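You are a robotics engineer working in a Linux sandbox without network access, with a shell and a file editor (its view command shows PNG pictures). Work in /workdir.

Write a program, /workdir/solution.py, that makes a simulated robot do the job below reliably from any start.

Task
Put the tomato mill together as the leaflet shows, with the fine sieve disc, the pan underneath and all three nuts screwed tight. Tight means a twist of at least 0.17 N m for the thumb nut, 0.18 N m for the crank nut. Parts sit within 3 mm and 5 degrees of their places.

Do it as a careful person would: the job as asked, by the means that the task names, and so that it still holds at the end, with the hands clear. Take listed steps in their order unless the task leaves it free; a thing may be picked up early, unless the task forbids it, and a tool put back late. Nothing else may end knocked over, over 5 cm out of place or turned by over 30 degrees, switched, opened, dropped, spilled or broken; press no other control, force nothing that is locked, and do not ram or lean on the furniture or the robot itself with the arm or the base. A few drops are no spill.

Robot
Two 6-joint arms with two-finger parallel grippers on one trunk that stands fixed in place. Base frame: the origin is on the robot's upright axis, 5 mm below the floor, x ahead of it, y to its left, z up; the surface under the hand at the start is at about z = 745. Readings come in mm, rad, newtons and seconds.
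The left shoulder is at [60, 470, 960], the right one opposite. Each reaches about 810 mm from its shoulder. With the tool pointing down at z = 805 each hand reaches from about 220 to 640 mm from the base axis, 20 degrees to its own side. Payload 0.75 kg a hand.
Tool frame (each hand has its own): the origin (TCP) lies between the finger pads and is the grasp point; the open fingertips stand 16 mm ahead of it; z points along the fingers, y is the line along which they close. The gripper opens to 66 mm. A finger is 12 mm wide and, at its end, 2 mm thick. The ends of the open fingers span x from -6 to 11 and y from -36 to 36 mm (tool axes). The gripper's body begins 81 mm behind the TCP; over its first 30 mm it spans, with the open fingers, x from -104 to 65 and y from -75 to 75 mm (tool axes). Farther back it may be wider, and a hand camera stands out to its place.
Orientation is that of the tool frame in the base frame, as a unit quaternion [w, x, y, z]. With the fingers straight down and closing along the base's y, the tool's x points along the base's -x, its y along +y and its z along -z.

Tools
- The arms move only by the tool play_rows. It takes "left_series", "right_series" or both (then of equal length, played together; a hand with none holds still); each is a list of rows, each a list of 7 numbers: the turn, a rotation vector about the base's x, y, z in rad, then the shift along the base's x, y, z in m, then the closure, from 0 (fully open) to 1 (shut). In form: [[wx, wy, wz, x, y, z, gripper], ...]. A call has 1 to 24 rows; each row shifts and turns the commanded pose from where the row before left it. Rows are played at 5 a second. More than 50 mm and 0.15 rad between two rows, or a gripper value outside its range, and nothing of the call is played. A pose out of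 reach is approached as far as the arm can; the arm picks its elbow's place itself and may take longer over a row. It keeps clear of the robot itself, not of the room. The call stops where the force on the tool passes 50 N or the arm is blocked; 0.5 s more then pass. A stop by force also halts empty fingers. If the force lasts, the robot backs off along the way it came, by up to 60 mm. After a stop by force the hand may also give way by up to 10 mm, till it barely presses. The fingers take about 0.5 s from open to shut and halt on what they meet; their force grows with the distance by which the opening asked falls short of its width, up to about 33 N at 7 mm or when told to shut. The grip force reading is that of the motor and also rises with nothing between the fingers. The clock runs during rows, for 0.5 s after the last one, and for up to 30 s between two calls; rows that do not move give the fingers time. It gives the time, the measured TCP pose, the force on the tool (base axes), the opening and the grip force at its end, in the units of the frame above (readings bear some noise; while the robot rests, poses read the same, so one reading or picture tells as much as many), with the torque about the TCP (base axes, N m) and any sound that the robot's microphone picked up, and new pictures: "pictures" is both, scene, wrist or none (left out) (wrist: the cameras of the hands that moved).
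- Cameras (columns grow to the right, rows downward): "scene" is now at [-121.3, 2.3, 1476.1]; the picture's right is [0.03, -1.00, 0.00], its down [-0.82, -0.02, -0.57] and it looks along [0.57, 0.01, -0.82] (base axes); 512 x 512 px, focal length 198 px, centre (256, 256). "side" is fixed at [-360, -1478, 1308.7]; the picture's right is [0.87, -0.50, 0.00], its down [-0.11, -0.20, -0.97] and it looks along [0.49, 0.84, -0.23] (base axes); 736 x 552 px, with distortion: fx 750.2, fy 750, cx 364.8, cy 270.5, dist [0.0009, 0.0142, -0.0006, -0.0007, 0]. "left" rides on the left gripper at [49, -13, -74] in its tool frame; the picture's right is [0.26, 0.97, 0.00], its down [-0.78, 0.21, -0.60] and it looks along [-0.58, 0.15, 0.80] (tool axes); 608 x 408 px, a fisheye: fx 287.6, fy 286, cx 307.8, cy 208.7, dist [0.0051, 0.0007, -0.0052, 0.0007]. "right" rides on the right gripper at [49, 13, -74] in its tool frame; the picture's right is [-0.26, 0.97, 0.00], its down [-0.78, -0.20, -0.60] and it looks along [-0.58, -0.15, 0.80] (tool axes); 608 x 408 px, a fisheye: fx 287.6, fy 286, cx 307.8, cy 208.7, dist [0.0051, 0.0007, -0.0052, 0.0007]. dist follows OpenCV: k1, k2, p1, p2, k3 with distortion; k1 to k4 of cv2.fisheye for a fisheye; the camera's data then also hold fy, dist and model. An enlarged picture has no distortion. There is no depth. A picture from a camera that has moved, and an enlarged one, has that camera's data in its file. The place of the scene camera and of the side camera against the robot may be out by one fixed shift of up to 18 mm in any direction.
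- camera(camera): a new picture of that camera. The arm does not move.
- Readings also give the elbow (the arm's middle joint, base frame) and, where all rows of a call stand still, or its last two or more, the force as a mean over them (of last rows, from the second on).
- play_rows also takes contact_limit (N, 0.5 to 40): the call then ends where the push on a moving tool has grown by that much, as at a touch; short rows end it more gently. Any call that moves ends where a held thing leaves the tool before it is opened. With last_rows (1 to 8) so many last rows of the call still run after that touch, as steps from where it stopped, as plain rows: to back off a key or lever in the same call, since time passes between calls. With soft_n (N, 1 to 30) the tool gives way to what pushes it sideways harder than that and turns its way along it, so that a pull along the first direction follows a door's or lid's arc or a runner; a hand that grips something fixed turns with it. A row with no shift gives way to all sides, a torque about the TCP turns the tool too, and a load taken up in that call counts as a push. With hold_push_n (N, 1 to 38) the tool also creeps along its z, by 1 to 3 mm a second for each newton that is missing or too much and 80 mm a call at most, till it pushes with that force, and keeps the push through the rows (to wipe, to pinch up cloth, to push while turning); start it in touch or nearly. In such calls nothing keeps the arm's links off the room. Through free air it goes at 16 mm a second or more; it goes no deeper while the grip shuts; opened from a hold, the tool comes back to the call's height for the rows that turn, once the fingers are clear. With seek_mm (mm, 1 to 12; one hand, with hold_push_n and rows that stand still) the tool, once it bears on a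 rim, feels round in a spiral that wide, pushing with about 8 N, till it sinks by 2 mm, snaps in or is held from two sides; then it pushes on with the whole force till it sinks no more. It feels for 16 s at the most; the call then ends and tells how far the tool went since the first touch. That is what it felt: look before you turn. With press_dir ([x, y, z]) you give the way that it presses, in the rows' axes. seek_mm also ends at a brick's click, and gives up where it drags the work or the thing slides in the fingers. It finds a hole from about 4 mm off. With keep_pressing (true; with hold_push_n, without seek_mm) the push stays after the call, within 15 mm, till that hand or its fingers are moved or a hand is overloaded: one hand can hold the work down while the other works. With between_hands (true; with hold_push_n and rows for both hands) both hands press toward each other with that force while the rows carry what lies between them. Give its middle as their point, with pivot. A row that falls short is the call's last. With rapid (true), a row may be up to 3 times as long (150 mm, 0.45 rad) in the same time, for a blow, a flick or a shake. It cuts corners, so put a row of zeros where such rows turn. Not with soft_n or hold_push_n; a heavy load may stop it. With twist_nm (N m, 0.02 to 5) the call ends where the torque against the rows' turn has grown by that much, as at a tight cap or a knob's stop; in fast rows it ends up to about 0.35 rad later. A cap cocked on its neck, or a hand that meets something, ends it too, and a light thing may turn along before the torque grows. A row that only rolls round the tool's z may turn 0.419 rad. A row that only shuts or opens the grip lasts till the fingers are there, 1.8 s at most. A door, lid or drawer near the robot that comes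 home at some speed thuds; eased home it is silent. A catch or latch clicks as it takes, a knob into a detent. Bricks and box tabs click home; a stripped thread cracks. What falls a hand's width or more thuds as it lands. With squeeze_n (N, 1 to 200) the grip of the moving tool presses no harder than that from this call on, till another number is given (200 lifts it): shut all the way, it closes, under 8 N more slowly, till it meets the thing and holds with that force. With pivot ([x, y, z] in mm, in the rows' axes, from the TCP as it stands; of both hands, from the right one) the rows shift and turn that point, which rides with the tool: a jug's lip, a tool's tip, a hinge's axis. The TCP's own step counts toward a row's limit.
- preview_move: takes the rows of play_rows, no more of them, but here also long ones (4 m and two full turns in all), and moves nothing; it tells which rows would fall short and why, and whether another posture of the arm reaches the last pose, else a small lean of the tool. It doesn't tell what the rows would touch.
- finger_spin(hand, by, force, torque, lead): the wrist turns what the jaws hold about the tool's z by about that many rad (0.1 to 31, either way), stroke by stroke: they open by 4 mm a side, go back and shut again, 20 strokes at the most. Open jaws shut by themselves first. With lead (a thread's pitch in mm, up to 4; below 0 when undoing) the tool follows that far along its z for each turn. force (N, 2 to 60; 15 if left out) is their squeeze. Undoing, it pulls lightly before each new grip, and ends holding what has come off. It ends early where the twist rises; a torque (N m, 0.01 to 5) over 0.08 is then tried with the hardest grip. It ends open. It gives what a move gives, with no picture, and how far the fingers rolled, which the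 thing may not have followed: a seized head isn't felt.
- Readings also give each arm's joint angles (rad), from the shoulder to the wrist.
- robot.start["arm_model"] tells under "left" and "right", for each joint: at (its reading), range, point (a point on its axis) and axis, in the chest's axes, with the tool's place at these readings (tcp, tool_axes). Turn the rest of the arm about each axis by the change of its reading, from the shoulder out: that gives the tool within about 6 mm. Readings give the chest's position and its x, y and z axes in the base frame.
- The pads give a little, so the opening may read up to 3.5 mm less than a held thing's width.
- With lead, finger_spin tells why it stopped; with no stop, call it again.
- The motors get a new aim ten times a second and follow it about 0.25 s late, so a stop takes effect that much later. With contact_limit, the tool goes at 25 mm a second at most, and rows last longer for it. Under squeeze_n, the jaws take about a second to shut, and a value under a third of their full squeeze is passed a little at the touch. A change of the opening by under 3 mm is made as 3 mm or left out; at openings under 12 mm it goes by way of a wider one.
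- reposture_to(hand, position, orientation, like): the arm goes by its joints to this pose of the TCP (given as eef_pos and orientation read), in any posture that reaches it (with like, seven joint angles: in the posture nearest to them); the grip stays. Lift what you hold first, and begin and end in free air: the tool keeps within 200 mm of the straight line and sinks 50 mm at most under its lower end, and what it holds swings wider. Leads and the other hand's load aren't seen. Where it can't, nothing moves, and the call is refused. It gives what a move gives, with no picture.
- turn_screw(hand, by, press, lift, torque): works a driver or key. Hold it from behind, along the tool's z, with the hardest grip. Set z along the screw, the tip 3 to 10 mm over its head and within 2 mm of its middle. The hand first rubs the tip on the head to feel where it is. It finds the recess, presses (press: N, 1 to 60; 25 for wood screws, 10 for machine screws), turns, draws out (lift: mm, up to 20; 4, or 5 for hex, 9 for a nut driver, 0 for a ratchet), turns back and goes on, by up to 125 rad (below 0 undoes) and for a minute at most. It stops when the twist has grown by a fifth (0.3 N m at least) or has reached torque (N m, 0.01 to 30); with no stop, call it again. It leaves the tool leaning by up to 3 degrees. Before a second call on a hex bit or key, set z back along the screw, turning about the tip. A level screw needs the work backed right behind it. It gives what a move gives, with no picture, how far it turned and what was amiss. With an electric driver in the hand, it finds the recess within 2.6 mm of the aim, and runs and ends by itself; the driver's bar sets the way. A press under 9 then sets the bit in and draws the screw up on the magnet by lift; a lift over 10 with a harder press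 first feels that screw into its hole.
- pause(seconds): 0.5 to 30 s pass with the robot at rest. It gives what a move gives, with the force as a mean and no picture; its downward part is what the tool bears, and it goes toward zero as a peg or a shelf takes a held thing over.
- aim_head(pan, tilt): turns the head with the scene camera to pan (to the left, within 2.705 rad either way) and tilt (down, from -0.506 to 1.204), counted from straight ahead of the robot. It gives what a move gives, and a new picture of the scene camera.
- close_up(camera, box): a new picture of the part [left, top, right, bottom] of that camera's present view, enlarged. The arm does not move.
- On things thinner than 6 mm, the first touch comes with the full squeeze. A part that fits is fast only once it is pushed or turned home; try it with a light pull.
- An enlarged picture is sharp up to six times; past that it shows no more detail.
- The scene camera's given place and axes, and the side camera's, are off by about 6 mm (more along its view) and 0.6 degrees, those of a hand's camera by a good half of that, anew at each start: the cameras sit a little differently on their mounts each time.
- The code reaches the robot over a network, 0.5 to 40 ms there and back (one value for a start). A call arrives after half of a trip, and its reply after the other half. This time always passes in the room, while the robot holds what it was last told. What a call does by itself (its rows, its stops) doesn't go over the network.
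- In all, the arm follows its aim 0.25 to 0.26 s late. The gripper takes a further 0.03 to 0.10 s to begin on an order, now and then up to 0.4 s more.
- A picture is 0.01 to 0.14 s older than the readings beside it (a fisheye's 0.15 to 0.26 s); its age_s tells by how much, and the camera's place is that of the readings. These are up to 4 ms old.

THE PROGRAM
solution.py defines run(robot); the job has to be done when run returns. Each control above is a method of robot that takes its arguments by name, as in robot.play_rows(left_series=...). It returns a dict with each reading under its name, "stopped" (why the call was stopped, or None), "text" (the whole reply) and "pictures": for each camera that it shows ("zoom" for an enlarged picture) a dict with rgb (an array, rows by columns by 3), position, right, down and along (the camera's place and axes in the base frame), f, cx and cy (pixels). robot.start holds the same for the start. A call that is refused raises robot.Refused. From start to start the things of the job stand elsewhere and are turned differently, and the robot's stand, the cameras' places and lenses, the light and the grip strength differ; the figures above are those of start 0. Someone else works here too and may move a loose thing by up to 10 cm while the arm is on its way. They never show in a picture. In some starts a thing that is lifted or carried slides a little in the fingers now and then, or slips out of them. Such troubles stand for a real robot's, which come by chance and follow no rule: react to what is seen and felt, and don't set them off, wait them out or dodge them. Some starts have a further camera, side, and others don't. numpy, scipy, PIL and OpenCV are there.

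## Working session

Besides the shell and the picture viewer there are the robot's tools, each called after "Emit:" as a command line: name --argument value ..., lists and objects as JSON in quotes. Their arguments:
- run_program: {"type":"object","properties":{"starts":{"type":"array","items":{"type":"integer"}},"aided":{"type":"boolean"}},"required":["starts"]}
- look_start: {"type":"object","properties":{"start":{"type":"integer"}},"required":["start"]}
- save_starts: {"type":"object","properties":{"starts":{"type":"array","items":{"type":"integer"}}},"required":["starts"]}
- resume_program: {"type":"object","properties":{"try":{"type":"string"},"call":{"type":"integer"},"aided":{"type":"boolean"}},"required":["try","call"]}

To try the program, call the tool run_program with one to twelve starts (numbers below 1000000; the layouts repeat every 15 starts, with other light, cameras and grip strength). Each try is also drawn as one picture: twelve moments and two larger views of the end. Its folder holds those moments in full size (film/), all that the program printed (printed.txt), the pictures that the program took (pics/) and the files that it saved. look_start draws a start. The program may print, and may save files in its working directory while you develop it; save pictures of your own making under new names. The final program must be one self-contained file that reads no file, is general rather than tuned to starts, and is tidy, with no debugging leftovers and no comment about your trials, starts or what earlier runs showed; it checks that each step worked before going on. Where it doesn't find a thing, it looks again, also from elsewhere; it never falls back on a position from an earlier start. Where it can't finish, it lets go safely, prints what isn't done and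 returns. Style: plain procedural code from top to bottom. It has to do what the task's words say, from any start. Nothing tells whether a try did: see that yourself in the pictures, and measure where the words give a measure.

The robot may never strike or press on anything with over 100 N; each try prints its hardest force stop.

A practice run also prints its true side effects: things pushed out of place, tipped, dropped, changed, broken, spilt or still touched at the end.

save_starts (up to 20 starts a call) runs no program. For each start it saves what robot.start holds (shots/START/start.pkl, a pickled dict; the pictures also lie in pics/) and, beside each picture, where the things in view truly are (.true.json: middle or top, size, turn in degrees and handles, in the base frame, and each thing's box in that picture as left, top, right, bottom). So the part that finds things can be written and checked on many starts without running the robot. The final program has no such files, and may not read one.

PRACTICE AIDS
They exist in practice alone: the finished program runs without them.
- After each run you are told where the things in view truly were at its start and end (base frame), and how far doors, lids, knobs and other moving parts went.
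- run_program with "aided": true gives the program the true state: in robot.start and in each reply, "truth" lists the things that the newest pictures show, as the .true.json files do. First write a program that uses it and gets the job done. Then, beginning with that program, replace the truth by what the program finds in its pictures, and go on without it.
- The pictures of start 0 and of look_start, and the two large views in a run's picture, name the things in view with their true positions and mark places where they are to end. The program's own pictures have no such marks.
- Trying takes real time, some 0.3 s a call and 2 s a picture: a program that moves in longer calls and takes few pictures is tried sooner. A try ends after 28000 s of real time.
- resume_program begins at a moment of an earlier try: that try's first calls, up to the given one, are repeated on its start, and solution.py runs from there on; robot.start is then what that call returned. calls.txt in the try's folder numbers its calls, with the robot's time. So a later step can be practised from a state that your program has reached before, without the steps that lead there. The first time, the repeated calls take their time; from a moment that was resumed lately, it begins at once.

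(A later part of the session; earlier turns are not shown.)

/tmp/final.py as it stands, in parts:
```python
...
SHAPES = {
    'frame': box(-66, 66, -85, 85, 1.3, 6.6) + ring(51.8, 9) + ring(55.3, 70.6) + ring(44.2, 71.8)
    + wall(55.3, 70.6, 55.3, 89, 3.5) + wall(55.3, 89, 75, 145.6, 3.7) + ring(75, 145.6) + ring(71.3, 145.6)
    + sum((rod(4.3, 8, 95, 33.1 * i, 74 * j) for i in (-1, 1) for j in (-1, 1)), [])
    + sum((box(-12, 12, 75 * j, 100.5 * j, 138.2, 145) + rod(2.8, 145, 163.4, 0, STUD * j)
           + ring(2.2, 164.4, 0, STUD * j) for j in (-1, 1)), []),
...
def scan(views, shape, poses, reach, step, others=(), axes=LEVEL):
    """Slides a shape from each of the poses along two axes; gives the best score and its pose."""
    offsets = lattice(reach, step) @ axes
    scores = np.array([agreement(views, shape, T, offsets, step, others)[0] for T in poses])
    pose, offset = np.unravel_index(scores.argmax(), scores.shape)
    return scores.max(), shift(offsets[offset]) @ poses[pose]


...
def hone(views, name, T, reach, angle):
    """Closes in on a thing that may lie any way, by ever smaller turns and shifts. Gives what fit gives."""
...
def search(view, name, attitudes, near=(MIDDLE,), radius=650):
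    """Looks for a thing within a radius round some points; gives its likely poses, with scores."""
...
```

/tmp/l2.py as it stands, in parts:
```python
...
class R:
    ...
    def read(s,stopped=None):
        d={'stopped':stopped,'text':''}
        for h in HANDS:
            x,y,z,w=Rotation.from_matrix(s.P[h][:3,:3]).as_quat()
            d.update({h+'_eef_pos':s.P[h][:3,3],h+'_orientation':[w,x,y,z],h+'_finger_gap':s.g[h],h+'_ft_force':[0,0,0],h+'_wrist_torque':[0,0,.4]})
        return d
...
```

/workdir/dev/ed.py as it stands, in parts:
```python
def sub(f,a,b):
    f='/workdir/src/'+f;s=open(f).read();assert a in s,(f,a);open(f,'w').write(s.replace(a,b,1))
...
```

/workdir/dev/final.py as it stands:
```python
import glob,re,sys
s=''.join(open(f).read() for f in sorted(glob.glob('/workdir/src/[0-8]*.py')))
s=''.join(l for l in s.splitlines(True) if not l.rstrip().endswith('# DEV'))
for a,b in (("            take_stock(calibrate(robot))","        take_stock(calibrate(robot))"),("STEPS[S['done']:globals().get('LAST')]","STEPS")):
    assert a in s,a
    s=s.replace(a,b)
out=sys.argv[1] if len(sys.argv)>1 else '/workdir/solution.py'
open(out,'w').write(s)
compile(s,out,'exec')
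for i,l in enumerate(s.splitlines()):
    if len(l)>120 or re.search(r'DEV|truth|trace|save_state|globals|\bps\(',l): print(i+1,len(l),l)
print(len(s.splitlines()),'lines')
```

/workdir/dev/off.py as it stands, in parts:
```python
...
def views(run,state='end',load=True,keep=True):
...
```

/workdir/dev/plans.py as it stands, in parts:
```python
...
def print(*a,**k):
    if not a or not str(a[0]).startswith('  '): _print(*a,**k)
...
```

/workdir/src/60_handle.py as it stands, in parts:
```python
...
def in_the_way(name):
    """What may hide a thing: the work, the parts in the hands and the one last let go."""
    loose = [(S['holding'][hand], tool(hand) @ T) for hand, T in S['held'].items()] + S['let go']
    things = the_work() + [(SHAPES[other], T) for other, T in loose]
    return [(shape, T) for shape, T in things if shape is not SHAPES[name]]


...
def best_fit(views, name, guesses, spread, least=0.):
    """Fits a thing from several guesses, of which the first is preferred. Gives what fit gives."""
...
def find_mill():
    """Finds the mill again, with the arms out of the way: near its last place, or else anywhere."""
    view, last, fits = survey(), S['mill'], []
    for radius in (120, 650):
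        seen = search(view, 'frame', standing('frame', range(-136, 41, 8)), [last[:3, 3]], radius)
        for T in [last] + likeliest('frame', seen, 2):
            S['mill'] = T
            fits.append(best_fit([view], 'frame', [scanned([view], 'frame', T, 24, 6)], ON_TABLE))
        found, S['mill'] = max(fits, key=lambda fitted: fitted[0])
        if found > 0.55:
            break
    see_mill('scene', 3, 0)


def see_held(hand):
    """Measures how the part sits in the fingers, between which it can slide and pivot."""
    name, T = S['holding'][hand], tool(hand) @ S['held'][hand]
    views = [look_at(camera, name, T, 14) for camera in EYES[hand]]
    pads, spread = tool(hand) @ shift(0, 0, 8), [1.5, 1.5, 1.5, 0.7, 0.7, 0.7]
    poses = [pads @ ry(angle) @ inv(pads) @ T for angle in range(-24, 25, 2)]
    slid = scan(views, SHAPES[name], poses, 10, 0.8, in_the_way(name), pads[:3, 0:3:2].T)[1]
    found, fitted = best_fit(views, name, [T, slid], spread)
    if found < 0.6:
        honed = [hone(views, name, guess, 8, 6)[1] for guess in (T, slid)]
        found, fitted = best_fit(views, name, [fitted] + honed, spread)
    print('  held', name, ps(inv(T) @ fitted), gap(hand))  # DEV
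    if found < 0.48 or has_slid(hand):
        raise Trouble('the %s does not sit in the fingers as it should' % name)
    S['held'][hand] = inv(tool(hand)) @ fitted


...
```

View /tmp/m.png

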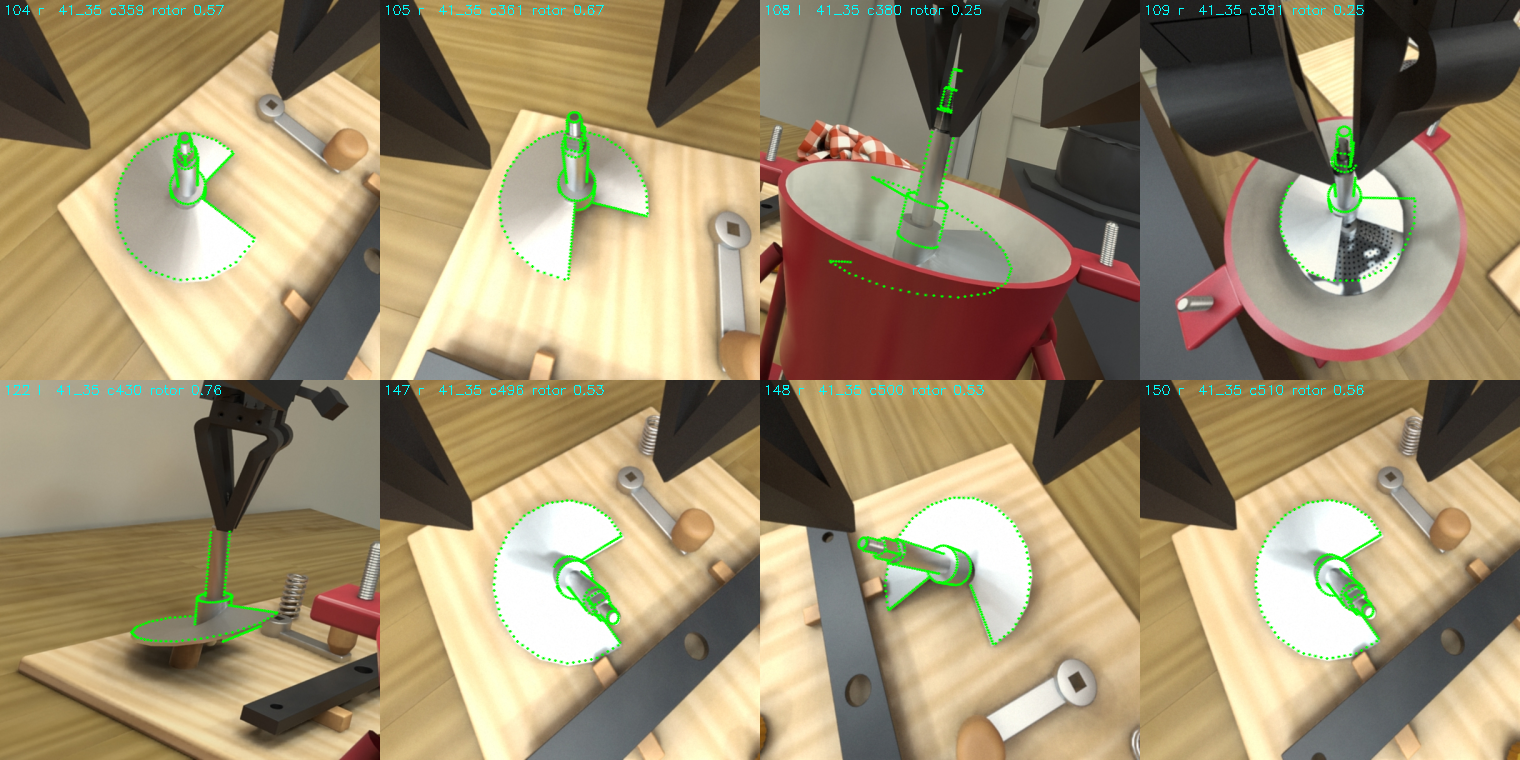

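```bash
cd /workdir && cat runs/03[3-7]_start*/out.txt runs/041_start*/out.txt | grep ' inspect ' | python3 -c "
import sys,re,collections
D=collections.defaultdict(list)
for l in sys.stdin:
    m=re.search(r'inspect ([a-z ]+) \[.*?\] ([\d.]+) ([\d.]+) ',l)
    if m: D[m[1]].append(round(float(m[2])-float(m[3]),2))
for n in D: print(n,sorted(D[n]))
"; for r in runs/041_start* runs/037_start*; do echo -n "${r#runs/} "; grep -E 'see (rotor|bar|crank|thumb nut|disc|pan) \[[0-9]+, [0-9]+\] [0-9.]+ [0-9.]+ [0-9.]+ [0-9.]+ ' $r/out.txt | sed -E 's/.*see (..).*\[[0-9]+, [0-9]+\] ([0-9.]+) ([0-9.]+).*/\1\3/' | tr '\n' ' '; echo; done | cut -c1-150
```

```text
thumb nut [0.72, 0.74, 0.76, 0.76, 0.77, 0.77, 0.78, 0.79, 0.81, 0.82, 0.84, 0.86, 0.87, 0.87, 0.88, 0.89, 0.92, 0.92]
pan [0.76, 0.81, 0.81, 0.86]
disc [0.66]
spring [0.88]
rotor [0.21, 0.54, 0.54, 0.6, 0.73, 0.83]
crank nut [0.77]
crank [0.25, 0.26, 0.26, 0.29, 0.29, 0.3, 0.31, 0.58, 0.58, 0.59, 0.6, 0.69]
041_start32 pa0.42 pa0.77 pa0.76 pa0.80 di0.69 ro0.79 ba0.91 th0.96 th0.88 cr0.61 
041_start33 pa0.73 pa0.85 pa0.84 di0.87 ro0.62 ba0.83 th0.83 th0.94 cr0.68 
041_start34 pa0.80 pa0.90 di0.87 ro0.79 ba0.89 th0.61 th0.65 cr0.48 
041_start35 pa0.77 pa0.57 pa0.86 pa0.81 di0.64 ro0.57 ro0.61 ro0.68 ba0.81 th0.84 th0.84 cr0.64 
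041_start36 pa0.80 pa0.87 pa0.80 di0.91 ro0.77 ba0.79 th0.94 th0.91 cr0.69 
041_start37 pa0.80 pa0.89 pa0.86 di0.92 ro0.77 ba0.86 th0.89 th0.88 cr0.61 
041_start38 pa0.80 pa0.76 pa0.82 pa0.79 di0.87 ro0.70 ba0.82 th0.90 th0.95 cr0.67 
041_start39 pa0.68 pa0.88 pa0.85 pa0.85 di0.80 ro0.72 ba0.85 th0.81 th0.67 cr0.60 
041_start40 pa0.79 pa0.88 di0.70 ro0.72 ba0.93 th0.87 th0.71 cr0.57 
041_start41 pa0.77 pa0.47 pa0.83 pa0.86 pa0.75 di0.68 ro0.67 ba0.93 th0.92 th0.85 cr0.64 
041_start42 pa0.68 pa0.82 pa0.79 di0.86 ro0.81 ro0.83 
041_start43 pa0.70 pa0.89 di0.82 ro0.81 ba0.95 th0.85 th0.94 cr0.61 
037_start20 pa0.79 pa0.90 pa0.78 di0.60 ro0.54 ba0.92 th0.85 th0.81 cr0.63 
037_start21 pa0.50 pa0.83 pa0.90 di0.90 ro0.62 ba0.91 th0.85 th0.90 cr0.47 
037_start22 pa0.66 pa0.83 di0.75 ro0.69 ba0.83 th0.92 th0.90 cr0.78 
037_start23 pa0.88 pa0.91 pa0.86 di0.37 di0.90 ro0.85 ba0.87 th0.85 th0.94 cr0.67 
037_start24 pa0.83 pa0.89 di0.89 ro0.72 ba0.95 th0.91 th0.87 cr0.51 
037_start25 pa0.80 pa0.63 di0.78 ro0.78 ba0.79 th0.83 th0.84 cr0.57 
037_start26 pa0.82 pa0.86 pa0.81 di0.80 ro0.79 ba0.96 th0.92 th0.89 th0.88 cr0.67 
037_start27 pa0.72 pa0.87 di0.84 ro0.75 ba0.86 th0.75 th0.94 cr0.55 
037_start28 pa0.76 pa0.88 di0.74 ro0.71 ba0.81 th0.75 th0.82 cr0.61 
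037_start29 pa0.74 pa0.87 di0.82 ro0.73 ba0.90 th0.91 th0.86 cr0.71 
037_start30 pa0.77 pa0.85 pa0.82 pa0.82 pa0.82 di0.83 ro0.83 ba0.96 th0.56 th0.95 cr0.70 
037_start31 
```

```bash
cd /workdir && python3 - <<'E'
exec(open('dev/ed.py').read())
f='60_handle.py'
sub('50_find.py',"if found > 0.55:","if found > 0.5:")
sub(f,"""    slid = scan(views, SHAPES[name], poses, 10, 0.8, in_the_way(name), pads[:3, 0:3:2].T)[1]
    found, fitted = best_fit(views, name, [T, slid], spread)
    if found < 0.6:
        honed = [hone(views, name, guess, 8, 6)[1] for guess in (T, slid)]
        found, fitted = best_fit(views, name, [fitted] + honed, spread)
""","""    guesses = [T, scan(views, SHAPES[name], poses, 10, 0.8, in_the_way(name), pads[:3, 0:3:2].T)[1]]
    found, fitted = best_fit(views, name, guesses, spread)
    if found < 0.6:
        guesses.append(scan(views, SHAPES[name], poses, 24, 1.2, in_the_way(name), pads[:3, 0:3:2].T)[1])
        honed = [hone(views, name, guess, 8, 6)[1] for guess in guesses]
        found, fitted = best_fit(views, name, [fitted, guesses[-1]] + honed, spread)
""")
E
cat > /tmp/t.py <<'E'
exec(open('/workdir/dev/off.py').read())
V=views('41_35','trouble2_0')
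it=iter([V[108],V[109]])
def look_at(*a): return next(it)
see_held('right')
E
python3 /tmp/t.py; echo "main=run" > dev/full.py; python3 dev/final.py /tmp/final.py; sh dev/build.sh dev/full.py; rm -rf /tmp/src_v42; cp -r src /tmp/src_v42
```

```text
  see rotor [108, 109] 0.24 0.25 [-0.9 -1.4 127.2 yaw 125.8 tilt 0.9 (0.1 0.9)]
  see rotor [108, 109] 0.23 0.69 0.25 0.30 0.69 [-1.8 -0.0 111.4 yaw 124.0 tilt 1.0 (0.8 -0.6)]
  held rotor [1.5 0.9 -16.6 yaw -1.9 tilt 0.8 (-0.8 -0.2)] 11.0
1755 lines
```

Emit:
run_program --starts '[44,45,46,47,48,49,50,51,52,57,58,42]'

```text
start 44: the program ran to its end; ended at 1511 s after 1220 calls; force stops 0; side effects: none; picture: runs/042_start44/film.png
truly, at the start (base frame, mm): mill frame middle [527.0, 67.0, 817.0], turned -95.0 degrees; catch pan middle [566.0, 418.0, 767.0], turned -87.0 degrees; fine sieve disc middle [491.0, 269.0, 754.0], turned -87.0 degrees; paddle rotor middle [644.0, -141.0, 798.0], turned -88.0 degrees; coil spring middle [671.0, -272.0, 761.0], turned -88.0 degrees; cross bar middle [546.0, -196.0, 758.0], turned -88.0 degrees; crank middle [622.0, -236.0, 764.0], turned -88.0 degrees; thumb nut middle [483.0, -127.0, 751.0], turned -88.0 degrees; thumb nut middle [485.0, -193.0, 751.0], turned -88.0 degrees; crank nut middle [487.0, -263.0, 753.0], turned -88.0 degrees; crank board middle [579.0, -195.0, 749.0], turned -88.0 degrees; pan board middle [555.0, 345.0, 740.0], turned -87.0 degrees; coarse sieve disc middle [630.0, 276.0, 756.0], turned -87.0 degrees
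truly, at the end (base frame, mm): mill frame middle [285.0, -53.0, 817.0], turned 174.0 degrees; catch pan middle [290.0, -17.0, 766.0], turned 174.0 degrees; fine sieve disc middle [285.0, -52.0, 819.0], turned -123.0 degrees; paddle rotor middle [285.0, -52.0, 864.0], turned 166.0 degrees; coil spring middle [286.0, -51.0, 863.0], turned 175.0 degrees; cross bar middle [285.0, -52.0, 884.0], turned 174.0 degrees; crank middle [291.0, -24.0, 911.0], turned 169.0 degrees; thumb nut middle [199.0, -43.0, 894.0], turned -98.0 degrees; thumb nut middle [371.0, -63.0, 894.0], turned -165.0 degrees; crank nut middle [285.0, -52.0, 912.0], turned -73.0 degrees; checked towel middle [573.0, -535.0, 757.0], its own corners [[544.0, -529.0, 736.0], [663.0, -474.0, 736.0], [679.0, -563.0, 736.0], [436.0, -644.0, 736.0]], 23% lying open; pan board middle [555.0, 345.0, 740.0], turned -87.0 degrees
Trying again, as the pan does not sit in its place.
Trying again, as the pan does not sit in its place.
TIGHT [0.31, 0.33, 0.34] 0.23
TIGHT [0.29, 0.34, 0.36] 0.16
TIGHT [0.29, 0.3, 0.31] 0.18
real 2598 cpu 147

start 45: the program ran to its end; ended at 2814 s after 1274 calls; force stops 0; side effects: none; picture: runs/042_start45/film.png
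truly, at the start (base frame, mm): mill frame middle [499.0, 21.0, 828.0], turned -89.0 degrees; catch pan middle [554.0, 367.0, 778.0], turned -89.0 degrees; fine sieve disc middle [475.0, 216.0, 765.0], turned -89.0 degrees; paddle rotor middle [616.0, -200.0, 809.0], turned -99.0 degrees; coil spring middle [619.0, -335.0, 771.0], turned -99.0 degrees; cross bar middle [510.0, -236.0, 768.0], turned -99.0 degrees; crank middle [578.0, -290.0, 774.0], turned -99.0 degrees; thumb nut middle [460.0, -156.0, 761.0], turned -99.0 degrees; thumb nut middle [449.0, -222.0, 761.0], turned -99.0 degrees; crank nut middle [438.0, -292.0, 763.0], turned -99.0 degrees; pan board middle [541.0, 292.0, 750.0], turned -89.0 degrees; coarse sieve disc middle [610.0, 218.0, 766.0], turned -89.0 degrees; crank board middle [542.0, -241.0, 758.0], turned -99.0 degrees
truly, at the end (base frame, mm): mill frame middle [282.0, -44.0, 828.0], turned 174.0 degrees; catch pan middle [287.0, -7.0, 776.0], turned 173.0 degrees; fine sieve disc middle [282.0, -42.0, 829.0], turned -125.0 degrees; paddle rotor middle [283.0, -35.0, 876.0], turned -82.0 degrees; coil spring middle [284.0, -35.0, 874.0], turned -72.0 degrees; cross bar middle [316.0, -80.0, 882.0], turned 156.0 degrees; crank middle [576.0, -291.0, 774.0], turned -99.0 degrees; thumb nut middle [458.0, -157.0, 761.0], turned -99.0 degrees; thumb nut middle [448.0, -223.0, 761.0], turned -99.0 degrees; crank nut middle [437.0, -293.0, 763.0], turned -99.0 degrees; checked towel middle [517.0, -588.0, 767.0], its own corners [[489.0, -580.0, 746.0], [610.0, -531.0, 746.0], [622.0, -621.0, 746.0], [375.0, -690.0, 746.0]], 23% lying open; pan board middle [541.0, 292.0, 750.0], turned -89.0 degrees
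Trying again, as the pan is not where it was expected.
Trying again, as the right arm stopped: stopped in row 17 (right hand): the held thing left the tool; the commanded pose is now the measured one.
Trying again, as the bar is not to be seen.
Trying again, as the bar is not to be seen.
Trying again, as the bar is not to be seen.
Trying again, as the bar is not to be seen.
Trying again, as the bar is not to be seen.
Trying again, as the bar is not to be seen.
Trying again, as the bar is not to be seen.
Trying again, as the bar is not to be seen.
Trying again, as the bar is not to be seen.
Giving up, as a step failed again and again. Not done: cross bar, first thumb nut, second thumb nut, crank, knob to the front, crank nut.
real 3350 cpu 1122

start 46: the program ran to its end; ended at 1758 s after 1384 calls; force stops 0; side effects: none; picture: runs/042_start46/film.png
truly, at the start (base frame, mm): mill frame middle [609.0, 85.0, 830.0], turned -84.0 degrees; catch pan middle [565.0, 436.0, 778.0], turned -86.0 degrees; fine sieve disc middle [487.0, 281.0, 765.0], turned -86.0 degrees; paddle rotor middle [621.0, -135.0, 811.0], turned -95.0 degrees; coil spring middle [633.0, -271.0, 773.0], turned -95.0 degrees; cross bar middle [516.0, -178.0, 770.0], turned -95.0 degrees; crank middle [588.0, -228.0, 775.0], turned -95.0 degrees; thumb nut middle [461.0, -101.0, 763.0], turned -95.0 degrees; thumb nut middle [455.0, -168.0, 763.0], turned -95.0 degrees; crank nut middle [448.0, -240.0, 764.0], turned -95.0 degrees; crank board middle [550.0, -182.0, 760.0], turned -95.0 degrees
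truly, at the end (base frame, mm): mill frame middle [304.0, -52.0, 830.0], turned -177.0 degrees; catch pan middle [302.0, -15.0, 777.0], turned -176.0 degrees; fine sieve disc middle [303.0, -53.0, 832.0], turned -116.0 degrees; paddle rotor middle [304.0, -52.0, 878.0], turned 89.0 degrees; coil spring middle [303.0, -51.0, 877.0], turned 137.0 degrees; cross bar middle [304.0, -51.0, 898.0], turned -176.0 degrees; crank middle [303.0, -21.0, 925.0], turned -178.0 degrees; thumb nut middle [216.0, -58.0, 909.0], turned 178.0 degrees; thumb nut middle [392.0, -47.0, 909.0], turned 166.0 degrees; crank nut middle [304.0, -50.0, 927.0], turned -163.0 degrees; checked towel middle [578.0, -519.0, 769.0], its own corners [[549.0, -513.0, 747.0], [668.0, -457.0, 747.0], [684.0, -547.0, 747.0], [442.0, -629.0, 748.0]], 23% lying open; pan board middle [554.0, 360.0, 751.0], turned -86.0 degrees
Trying again, as the pan does not sit in its place.
Trying again, as the pan does not sit in its place.
TIGHT [0.29, 0.31, 0.33] 0.07
Trying again, as the thumb nut is not where it was expected.
TIGHT [0.31, 0.31, 0.33] 0.15
TIGHT [0.09, 0.1, 0.12] 0.51
TIGHT [0.26, 0.31, 0.34] 0.02
real 2972 cpu 148

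start 47: the program ran to its end; ended at 1576 s after 1241 calls; force stops 0; side effects: none; picture: runs/042_start47/film.png
truly, at the start (base frame, mm): mill frame middle [585.0, 72.0, 816.0], turned -92.0 degrees; catch pan middle [546.0, 431.0, 766.0], turned -86.0 degrees; fine sieve disc middle [469.0, 276.0, 753.0], turned -86.0 degrees; paddle rotor middle [627.0, -131.0, 798.0], turned -81.0 degrees; coil spring middle [672.0, -258.0, 760.0], turned -81.0 degrees; cross bar middle [538.0, -198.0, 757.0], turned -81.0 degrees; crank middle [619.0, -228.0, 763.0], turned -81.0 degrees; thumb nut middle [466.0, -138.0, 750.0], turned -81.0 degrees; thumb nut middle [476.0, -204.0, 750.0], turned -81.0 degrees; crank nut middle [488.0, -274.0, 752.0], turned -81.0 degrees; checked towel middle [558.0, -524.0, 756.0], its own corners [[529.0, -518.0, 735.0], [648.0, -462.0, 735.0], [664.0, -551.0, 735.0], [421.0, -633.0, 735.0]], 23% lying open; pan board middle [535.0, 355.0, 739.0], turned -86.0 degrees; coarse sieve disc middle [613.0, 285.0, 755.0], turned -86.0 degrees
truly, at the end (base frame, mm): mill frame middle [286.0, -55.0, 816.0], turned 171.0 degrees; catch pan middle [292.0, -18.0, 765.0], turned 171.0 degrees; fine sieve disc middle [285.0, -55.0, 818.0], turned -136.0 degrees; paddle rotor middle [285.0, -54.0, 864.0], turned 166.0 degrees; coil spring middle [285.0, -55.0, 863.0], turned -166.0 degrees; cross bar middle [286.0, -54.0, 884.0], turned 171.0 degrees; crank middle [292.0, -25.0, 911.0], turned 169.0 degrees; thumb nut middle [200.0, -41.0, 894.0], turned -127.0 degrees; thumb nut middle [372.0, -69.0, 894.0], turned -135.0 degrees; crank nut middle [286.0, -53.0, 912.0], turned -92.0 degrees; checked towel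 middle [558.0, -524.0, 756.0], its own corners [[529.0, -518.0, 735.0], [648.0, -462.0, 735.0], [664.0, -551.0, 735.0], [421.0, -633.0, 735.0]], 23% lying open; pan board middle [535.0, 355.0, 739.0], turned -86.0 degrees
TIGHT [0.3, 0.3, 0.3] 0.19
TIGHT [0.29, 0.3, 0.3] 0.5
TIGHT [0.31, 0.32, 0.34] 0.45
real 2815 cpu 117

start 48: the program ran to its end; ended at 1414 s after 1112 calls; force stops 0; side effects: none; picture: runs/042_start48/film.png
truly, at the start (base frame, mm): mill frame middle [519.0, 34.0, 818.0], turned -90.0 degrees; catch pan middle [561.0, 381.0, 766.0], turned -90.0 degrees; fine sieve disc middle [475.0, 242.0, 753.0], turned -90.0 degrees; paddle rotor middle [567.0, -179.0, 799.0], turned -89.0 degrees; coil spring middle [593.0, -313.0, 761.0], turned -89.0 degrees; cross bar middle [467.0, -233.0, 758.0], turned -89.0 degrees; crank middle [544.0, -276.0, 763.0], turned -89.0 degrees; thumb nut middle [404.0, -162.0, 751.0], turned -89.0 degrees; thumb nut middle [405.0, -229.0, 751.0], turned -89.0 degrees; crank nut middle [406.0, -301.0, 752.0], turned -89.0 degrees; crank board middle [501.0, -233.0, 748.0], turned -89.0 degrees
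truly, at the end (base frame, mm): mill frame middle [289.0, -53.0, 818.0], turned 169.0 degrees; catch pan middle [296.0, -17.0, 765.0], turned 169.0 degrees; fine sieve disc middle [288.0, -54.0, 819.0], turned -129.0 degrees; paddle rotor middle [288.0, -53.0, 866.0], turned 166.0 degrees; coil spring middle [288.0, -53.0, 865.0], turned 176.0 degrees; cross bar middle [289.0, -52.0, 886.0], turned 169.0 degrees; crank middle [295.0, -24.0, 914.0], turned 168.0 degrees; thumb nut middle [202.0, -36.0, 897.0], turned 36.0 degrees; thumb nut middle [375.0, -69.0, 897.0], turned 6.0 degrees; crank nut middle [289.0, -53.0, 914.0], turned 49.0 degrees; checked towel middle [509.0, -568.0, 757.0], its own corners [[481.0, -560.0, 736.0], [603.0, -513.0, 736.0], [613.0, -602.0, 736.0], [366.0, -668.0, 736.0]], 23% lying open; pan board middle [546.0, 311.0, 739.0], turned -90.0 degrees
TIGHT [0.23, 0.3, 0.33] 0.01
TIGHT [0.3, 0.32, 0.33] 0.23
TIGHT [0.29, 0.3, 0.32] 0.29
real 2467 cpu 128

start 49: the program ran to its end; ended at 1736 s after 1404 calls; force stops 0; side effects: none; picture: runs/042_start49/film.png
truly, at the start (base frame, mm): mill frame middle [618.0, 81.0, 823.0], turned -104.0 degrees; catch pan middle [629.0, 422.0, 772.0], turned -96.0 degrees; fine sieve disc middle [538.0, 290.0, 759.0], turned -96.0 degrees; paddle rotor middle [613.0, -138.0, 804.0], turned -91.0 degrees; coil spring middle [634.0, -271.0, 766.0], turned -91.0 degrees; cross bar middle [512.0, -189.0, 763.0], turned -91.0 degrees; crank middle [587.0, -233.0, 769.0], turned -91.0 degrees; thumb nut middle [452.0, -117.0, 756.0], turned -91.0 degrees; thumb nut middle [451.0, -183.0, 756.0], turned -91.0 degrees; crank nut middle [449.0, -254.0, 758.0], turned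 -91.0 degrees; crank board middle [545.0, -189.0, 753.0], turned -91.0 degrees
truly, at the end (base frame, mm): mill frame middle [286.0, -58.0, 823.0], turned 168.0 degrees; catch pan middle [293.0, -22.0, 771.0], turned 169.0 degrees; fine sieve disc middle [285.0, -59.0, 824.0], turned -141.0 degrees; paddle rotor middle [286.0, -57.0, 870.0], turned 164.0 degrees; coil spring middle [286.0, -58.0, 869.0], turned -171.0 degrees; cross bar middle [287.0, -57.0, 890.0], turned 168.0 degrees; crank middle [293.0, -28.0, 917.0], turned 166.0 degrees; thumb nut middle [201.0, -41.0, 900.0], turned 161.0 degrees; thumb nut middle [372.0, -76.0, 900.0], turned 85.0 degrees; crank nut middle [287.0, -56.0, 918.0], turned -179.0 degrees; checked towel middle [484.0, -517.0, 762.0], its own corners [[456.0, -507.0, 741.0], [583.0, -472.0, 741.0], [584.0, -562.0, 741.0], [331.0, -602.0, 741.0]], 23% lying open
Trying again, as the thumb nut is not where it was expected.
TIGHT [0.29, 0.3, 0.33] 0.5
Trying again, as the right arm stopped: stopped in row 8 (right hand): the held thing left the tool; the commanded pose is now the measured one.
TIGHT [0.28, 0.29, 0.3] 0.51
Trying again, as the crank does not turn to the front.
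TIGHT [0.29, 0.3, 0.32] 0.51
real 2956 cpu 158

start 50: the program ran to its end; ended at 1780 s after 1384 calls; force stops 0; side effects: none; picture: runs/042_start50/film.png
truly, at the start (base frame, mm): mill frame middle [523.0, -68.0, 823.0], turned -98.0 degrees; catch pan middle [605.0, 281.0, 770.0], turned -99.0 degrees; fine sieve disc middle [496.0, 143.0, 756.0], turned -99.0 degrees; paddle rotor middle [564.0, -278.0, 804.0], turned -101.0 degrees; coil spring middle [563.0, -418.0, 765.0], turned -101.0 degrees; cross bar middle [452.0, -312.0, 761.0], turned -101.0 degrees; crank middle [521.0, -370.0, 767.0], turned -101.0 degrees; thumb nut middle [403.0, -227.0, 754.0], turned -101.0 degrees; thumb nut middle [390.0, -295.0, 754.0], turned -101.0 degrees; crank nut middle [376.0, -368.0, 756.0], turned -101.0 degrees; crank board middle [486.0, -318.0, 751.0], turned -101.0 degrees
truly, at the end (base frame, mm): mill frame middle [289.0, -40.0, 823.0], turned 172.0 degrees; catch pan middle [296.0, -2.0, 769.0], turned 171.0 degrees; fine sieve disc middle [289.0, -41.0, 825.0], turned -136.0 degrees; paddle rotor middle [289.0, -40.0, 873.0], turned 169.0 degrees; coil spring middle [289.0, -39.0, 872.0], turned -179.0 degrees; cross bar middle [290.0, -40.0, 894.0], turned -8.0 degrees; crank middle [295.0, -9.0, 922.0], turned 170.0 degrees; thumb nut middle [379.0, -52.0, 905.0], turned -16.0 degrees; thumb nut middle [199.0, -27.0, 905.0], turned 8.0 degrees; crank nut middle [290.0, -39.0, 923.0], turned 38.0 degrees; checked towel middle [416.0, -657.0, 759.0], its own corners [[389.0, -645.0, 738.0], [517.0, -616.0, 738.0], [514.0, -706.0, 738.0], [260.0, -735.0, 738.0]], 23% lying open; crank board middle [495.0, -318.0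, 751.0], turned -100.0 degrees
Trying again, as the pan does not sit in its place.
Trying again, as the left arm stopped: stopped in row 7 (left hand): the held thing left the tool; the commanded pose is now the measured one.
Trying again, as the bar slid in the fingers.
Trying again, as the right arm stopped: stopped in row 1 (right hand): the held thing left the tool; the commanded pose is now the measured one.
TIGHT [0.29, 0.31, 0.34] 0.04
TIGHT [0.27, 0.32, 0.34] 0.01
Trying again, as the right arm stopped: stopped in row 5 (right hand): the held thing left the tool; the commanded pose is now the measured one.
Trying again, as the crank had to be laid out anew.
TIGHT [0.14, 0.3, 0.33] 0.01
real 2836 cpu 183

start 51: the program ran to its end; ended at 1522 s after 1205 calls; force stops 0; side effects: none; picture: runs/042_start51/film.png
truly, at the start (base frame, mm): mill frame middle [572.0, 63.0, 821.0], turned -85.0 degrees; catch pan middle [559.0, 423.0, 770.0], turned -86.0 degrees; fine sieve disc middle [488.0, 265.0, 757.0], turned -86.0 degrees; paddle rotor middle [624.0, -128.0, 802.0], turned -79.0 degrees; coil spring middle [674.0, -254.0, 764.0], turned -79.0 degrees; cross bar middle [536.0, -199.0, 761.0], turned -79.0 degrees; crank middle [619.0, -226.0, 767.0], turned -79.0 degrees; thumb nut middle [461.0, -142.0, 754.0], turned -79.0 degrees; thumb nut middle [474.0, -207.0, 754.0], turned -79.0 degrees; crank nut middle [489.0, -277.0, 756.0], turned -79.0 degrees; crank board middle [569.0, -193.0, 751.0], turned -79.0 degrees
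truly, at the end (base frame, mm): mill frame middle [288.0, -50.0, 821.0], turned 166.0 degrees; catch pan middle [296.0, -13.0, 769.0], turned 166.0 degrees; fine sieve disc middle [287.0, -51.0, 822.0], turned -124.0 degrees; paddle rotor middle [287.0, -51.0, 868.0], turned 161.0 degrees; coil spring middle [287.0, -51.0, 867.0], turned -169.0 degrees; cross bar middle [288.0, -50.0, 888.0], turned 166.0 degrees; crank middle [295.0, -23.0, 916.0], turned 163.0 degrees; thumb nut middle [203.0, -28.0, 899.0], turned -57.0 degrees; thumb nut middle [372.0, -72.0, 899.0], turned -65.0 degrees; crank nut middle [287.0, -51.0, 917.0], turned -25.0 degrees; checked towel middle [579.0, -534.0, 760.0], its own corners [[550.0, -528.0, 739.0], [668.0, -471.0, 739.0], [685.0, -560.0, 739.0], [443.0, -644.0, 739.0]], 23% lying open; pan board middle [550.0, 346.0, 743.0], turned -86.0 degrees
TIGHT [0.31, 0.34, 0.37] 0.11
TIGHT [0.26, 0.3, 0.31] 0.02
TIGHT [0.31, 0.31, 0.32] 0.12
real 2563 cpu 125

start 52: the program ran to its end; ended at 1769 s after 1322 calls; force stops 1, the hardest at 53 N; side effects: none; picture: runs/042_start52/film.png
truly, at the start (base frame, mm): mill frame middle [491.0, 132.0, 821.0], turned -80.0 degrees; catch pan middle [462.0, 503.0, 770.0], turned -77.0 degrees; fine sieve disc middle [414.0, 330.0, 757.0], turned -77.0 degrees; paddle rotor middle [634.0, -30.0, 802.0], turned -77.0 degrees; coil spring middle [685.0, -154.0, 765.0], turned -77.0 degrees; cross bar middle [548.0, -102.0, 761.0], turned -77.0 degrees; crank middle [631.0, -127.0, 767.0], turned -77.0 degrees; thumb nut middle [473.0, -46.0, 755.0], turned -77.0 degrees; thumb nut middle [487.0, -111.0, 755.0], turned -77.0 degrees; crank nut middle [503.0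, -180.0, 756.0], turned -77.0 degrees; coarse sieve disc middle [552.0, 361.0, 759.0], turned -77.0 degrees; pan board middle [465.0, 422.0, 743.0], turned -77.0 degrees; crank board middle [580.0, -95.0, 752.0], turned -77.0 degrees
truly, at the end (base frame, mm): mill frame middle [301.0, -50.0, 821.0], turned 174.0 degrees; catch pan middle [304.0, -13.0, 769.0], turned 174.0 degrees; fine sieve disc middle [300.0, -50.0, 822.0], turned -125.0 degrees; paddle rotor middle [300.0, -49.0, 868.0], turned 167.0 degrees; coil spring middle [300.0, -49.0, 867.0], turned 163.0 degrees; cross bar middle [300.0, -49.0, 888.0], turned 174.0 degrees; crank middle [304.0, -21.0, 915.0], turned 170.0 degrees; thumb nut middle [214.0, -41.0, 898.0], turned 33.0 degrees; thumb nut middle [387.0, -59.0, 898.0], turned -14.0 degrees; crank nut middle [300.0, -49.0, 916.0], turned 22.0 degrees; pan board middle [465.0, 422.0, 743.0], turned -77.0 degrees; coarse sieve disc middle [552.0, 361.0, 759.0], turned -77.0 degrees; checked towel middle [626.0, -442.0, 761.0], its own corners [[596.0, -441.0, 740.0], [705.0, -367.0, 740.0], [735.0, -453.0, 740.0], [508.0, -572.0, 740.0]], 23% lying open
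Trying again, as the left arm stopped: stopped in row 4 (left hand): the force on the tool passed its limit at 53 N (the readings are from after the stop); the commanded pose is now the measured one.
TIGHT [0.29, 0.32, 0.34] 0.06
TIGHT [0.31, 0.31, 0.31] 0.13
Trying again, as the crank had to be laid out anew.
TIGHT [0.31, 0.31, 0.33] 0.14
real 2875 cpu 154

start 57: the program ran to its end; ended at 1562 s after 1177 calls; force stops 0; side effects: none; picture: runs/042_start57/film.png
truly, at the start (base frame, mm): mill frame middle [637.0, 63.0, 833.0], turned -92.0 degrees; catch pan middle [625.0, 417.0, 780.0], turned -94.0 degrees; fine sieve disc middle [526.0, 277.0, 767.0], turned -94.0 degrees; paddle rotor middle [614.0, -142.0, 814.0], turned -92.0 degrees; coil spring middle [634.0, -280.0, 775.0], turned -92.0 degrees; cross bar middle [509.0, -192.0, 771.0], turned -92.0 degrees; crank middle [586.0, -239.0, 777.0], turned -92.0 degrees; thumb nut middle [448.0, -116.0, 764.0], turned -92.0 degrees; thumb nut middle [446.0, -185.0, 764.0], turned -92.0 degrees; crank nut middle [443.0, -258.0, 766.0], turned -92.0 degrees; crank board middle [544.0, -193.0, 762.0], turned -92.0 degrees; pan board middle [604.0, 345.0, 753.0], turned -94.0 degrees
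truly, at the end (base frame, mm): mill frame middle [288.0, -46.0, 833.0], turned 174.0 degrees; catch pan middle [292.0, -8.0, 779.0], turned 175.0 degrees; fine sieve disc middle [289.0, -47.0, 835.0], turned -136.0 degrees; paddle rotor middle [288.0, -46.0, 882.0], turned 174.0 degrees; coil spring middle [289.0, -46.0, 881.0], turned -166.0 degrees; cross bar middle [289.0, -46.0, 903.0], turned 174.0 degrees; crank middle [291.0, -16.0, 931.0], turned 175.0 degrees; thumb nut middle [199.0, -37.0, 914.0], turned 12.0 degrees; thumb nut middle [378.0, -55.0, 914.0], turned -56.0 degrees; crank nut middle [288.0, -46.0, 932.0], turned -17.0 degrees; checked towel middle [507.0, -529.0, 770.0], its own corners [[479.0, -520.0, 749.0], [605.0, -481.0, 749.0], [608.0, -571.0, 749.0], [357.0, -619.0, 749.0]], 23% lying open
TIGHT [0.33, 0.35, 0.35] 0.06
TIGHT [0.31, 0.32, 0.36] 0.23
Trying again, as the crank nut is not where it was expected.
TIGHT [0.24, 0.3, 0.32] 0.03
real 2679 cpu 171

start 58: the program ran to its end; ended at 1596 s after 1270 calls; force stops 0; side effects: none; picture: runs/042_start58/film.png
truly, at the start (base frame, mm): mill frame middle [616.0, 108.0, 831.0], turned -89.0 degrees; catch pan middle [600.0, 460.0, 779.0], turned -92.0 degrees; fine sieve disc middle [509.0, 317.0, 766.0], turned -92.0 degrees; paddle rotor middle [606.0, -100.0, 812.0], turned -86.0 degrees; coil spring middle [640.0, -234.0, 773.0], turned -86.0 degrees; cross bar middle [508.0, -160.0, 770.0], turned -86.0 degrees; crank middle [588.0, -199.0, 776.0], turned -86.0 degrees; thumb nut middle [440.0, -91.0, 763.0], turned -86.0 degrees; thumb nut middle [444.0, -159.0, 763.0], turned -86.0 degrees; crank nut middle [449.0, -232.0, 765.0], turned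 -86.0 degrees; crank board middle [542.0, -158.0, 760.0], turned -86.0 degrees; checked towel middle [520.0, -490.0, 769.0], its own corners [[492.0, -482.0, 748.0], [615.0, -438.0, 748.0], [622.0, -528.0, 748.0], [373.0, -586.0, 748.0]], 23% lying open
truly, at the end (base frame, mm): mill frame middle [292.0, -49.0, 831.0], turned 169.0 degrees; catch pan middle [298.0, -12.0, 778.0], turned 169.0 degrees; fine sieve disc middle [291.0, -50.0, 833.0], turned -135.0 degrees; paddle rotor middle [291.0, -49.0, 880.0], turned 162.0 degrees; coil spring middle [292.0, -49.0, 879.0], turned -173.0 degrees; cross bar middle [292.0, -48.0, 901.0], turned 169.0 degrees; crank middle [299.0, -20.0, 929.0], turned 166.0 degrees; thumb nut middle [380.0, -66.0, 911.0], turned 72.0 degrees; thumb nut middle [204.0, -32.0, 911.0], turned -167.0 degrees; crank nut middle [292.0, -48.0, 929.0], turned -169.0 degrees; checked towel middle [520.0, -490.0, 769.0], its own corners [[492.0, -482.0, 748.0], [615.0, -438.0, 748.0], [622.0, -528.0, 748.0], [373.0, -586.0, 748.0]], 23% lying open; pan board middle [582.0, 387.0, 752.0], turned -92.0 degrees
TIGHT [0.28, 0.31, 0.32] 0.03
TIGHT [0.29, 0.32, 0.32] 0.21
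TIGHT [0.26, 0.3, 0.31] 0.16
real 2778 cpu 117

start 42: the program ran to its end; ended at 1748 s after 1358 calls; force stops 0; side effects: none; picture: runs/042_start42/film.png
truly, at the start (base frame, mm): mill frame middle [637.0, 63.0, 833.0], turned -92.0 degrees; catch pan middle [625.0, 417.0, 780.0], turned -94.0 degrees; fine sieve disc middle [526.0, 277.0, 767.0], turned -94.0 degrees; paddle rotor middle [614.0, -142.0, 814.0], turned -92.0 degrees; coil spring middle [634.0, -280.0, 775.0], turned -92.0 degrees; cross bar middle [509.0, -192.0, 771.0], turned -92.0 degrees; crank middle [586.0, -239.0, 777.0], turned -92.0 degrees; thumb nut middle [448.0, -116.0, 764.0], turned -92.0 degrees; thumb nut middle [446.0, -185.0, 764.0], turned -92.0 degrees; crank nut middle [443.0, -258.0, 766.0], turned -92.0 degrees; crank board middle [544.0, -193.0, 762.0], turned -92.0 degrees; pan board middle [604.0, 345.0, 753.0], turned -94.0 degrees; coarse sieve disc middle [674.0, 266.0, 769.0], turned -94.0 degrees
truly, at the end (base frame, mm): mill frame middle [280.0, -49.0, 833.0], turned 162.0 degrees; catch pan middle [293.0, -11.0, 779.0], turned 161.0 degrees; fine sieve disc middle [280.0, -50.0, 835.0], turned -141.0 degrees; paddle rotor middle [280.0, -49.0, 882.0], turned 156.0 degrees; coil spring middle [279.0, -49.0, 881.0], turned 179.0 degrees; cross bar middle [280.0, -49.0, 903.0], turned -18.0 degrees; crank middle [291.0, -21.0, 931.0], turned 158.0 degrees; thumb nut middle [194.0, -21.0, 914.0], turned -42.0 degrees; thumb nut middle [365.0, -78.0, 914.0], turned -65.0 degrees; crank nut middle [280.0, -49.0, 932.0], turned -21.0 degrees; checked towel middle [507.0, -529.0, 770.0], its own corners [[479.0, -520.0,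 749.0], [605.0, -481.0, 749.0], [608.0, -571.0, 749.0], [357.0, -619.0, 749.0]], 23% lying open
Trying again, as the pan is not where it was expected.
Trying again, as the right arm stopped: stopped in row 6 (right hand): the held thing left the tool; the commanded pose is now the measured one.
Trying again, as the right arm stopped: stopped in row 1 (right hand): the held thing left the tool; the commanded pose is now the measured one.
TIGHT [0.3, 0.31, 0.32] 0.05
TIGHT [0.29, 0.34, 0.38] 0.4
TIGHT [0.27, 0.33, 0.35] 0.04
real 2761 cpu 181
```

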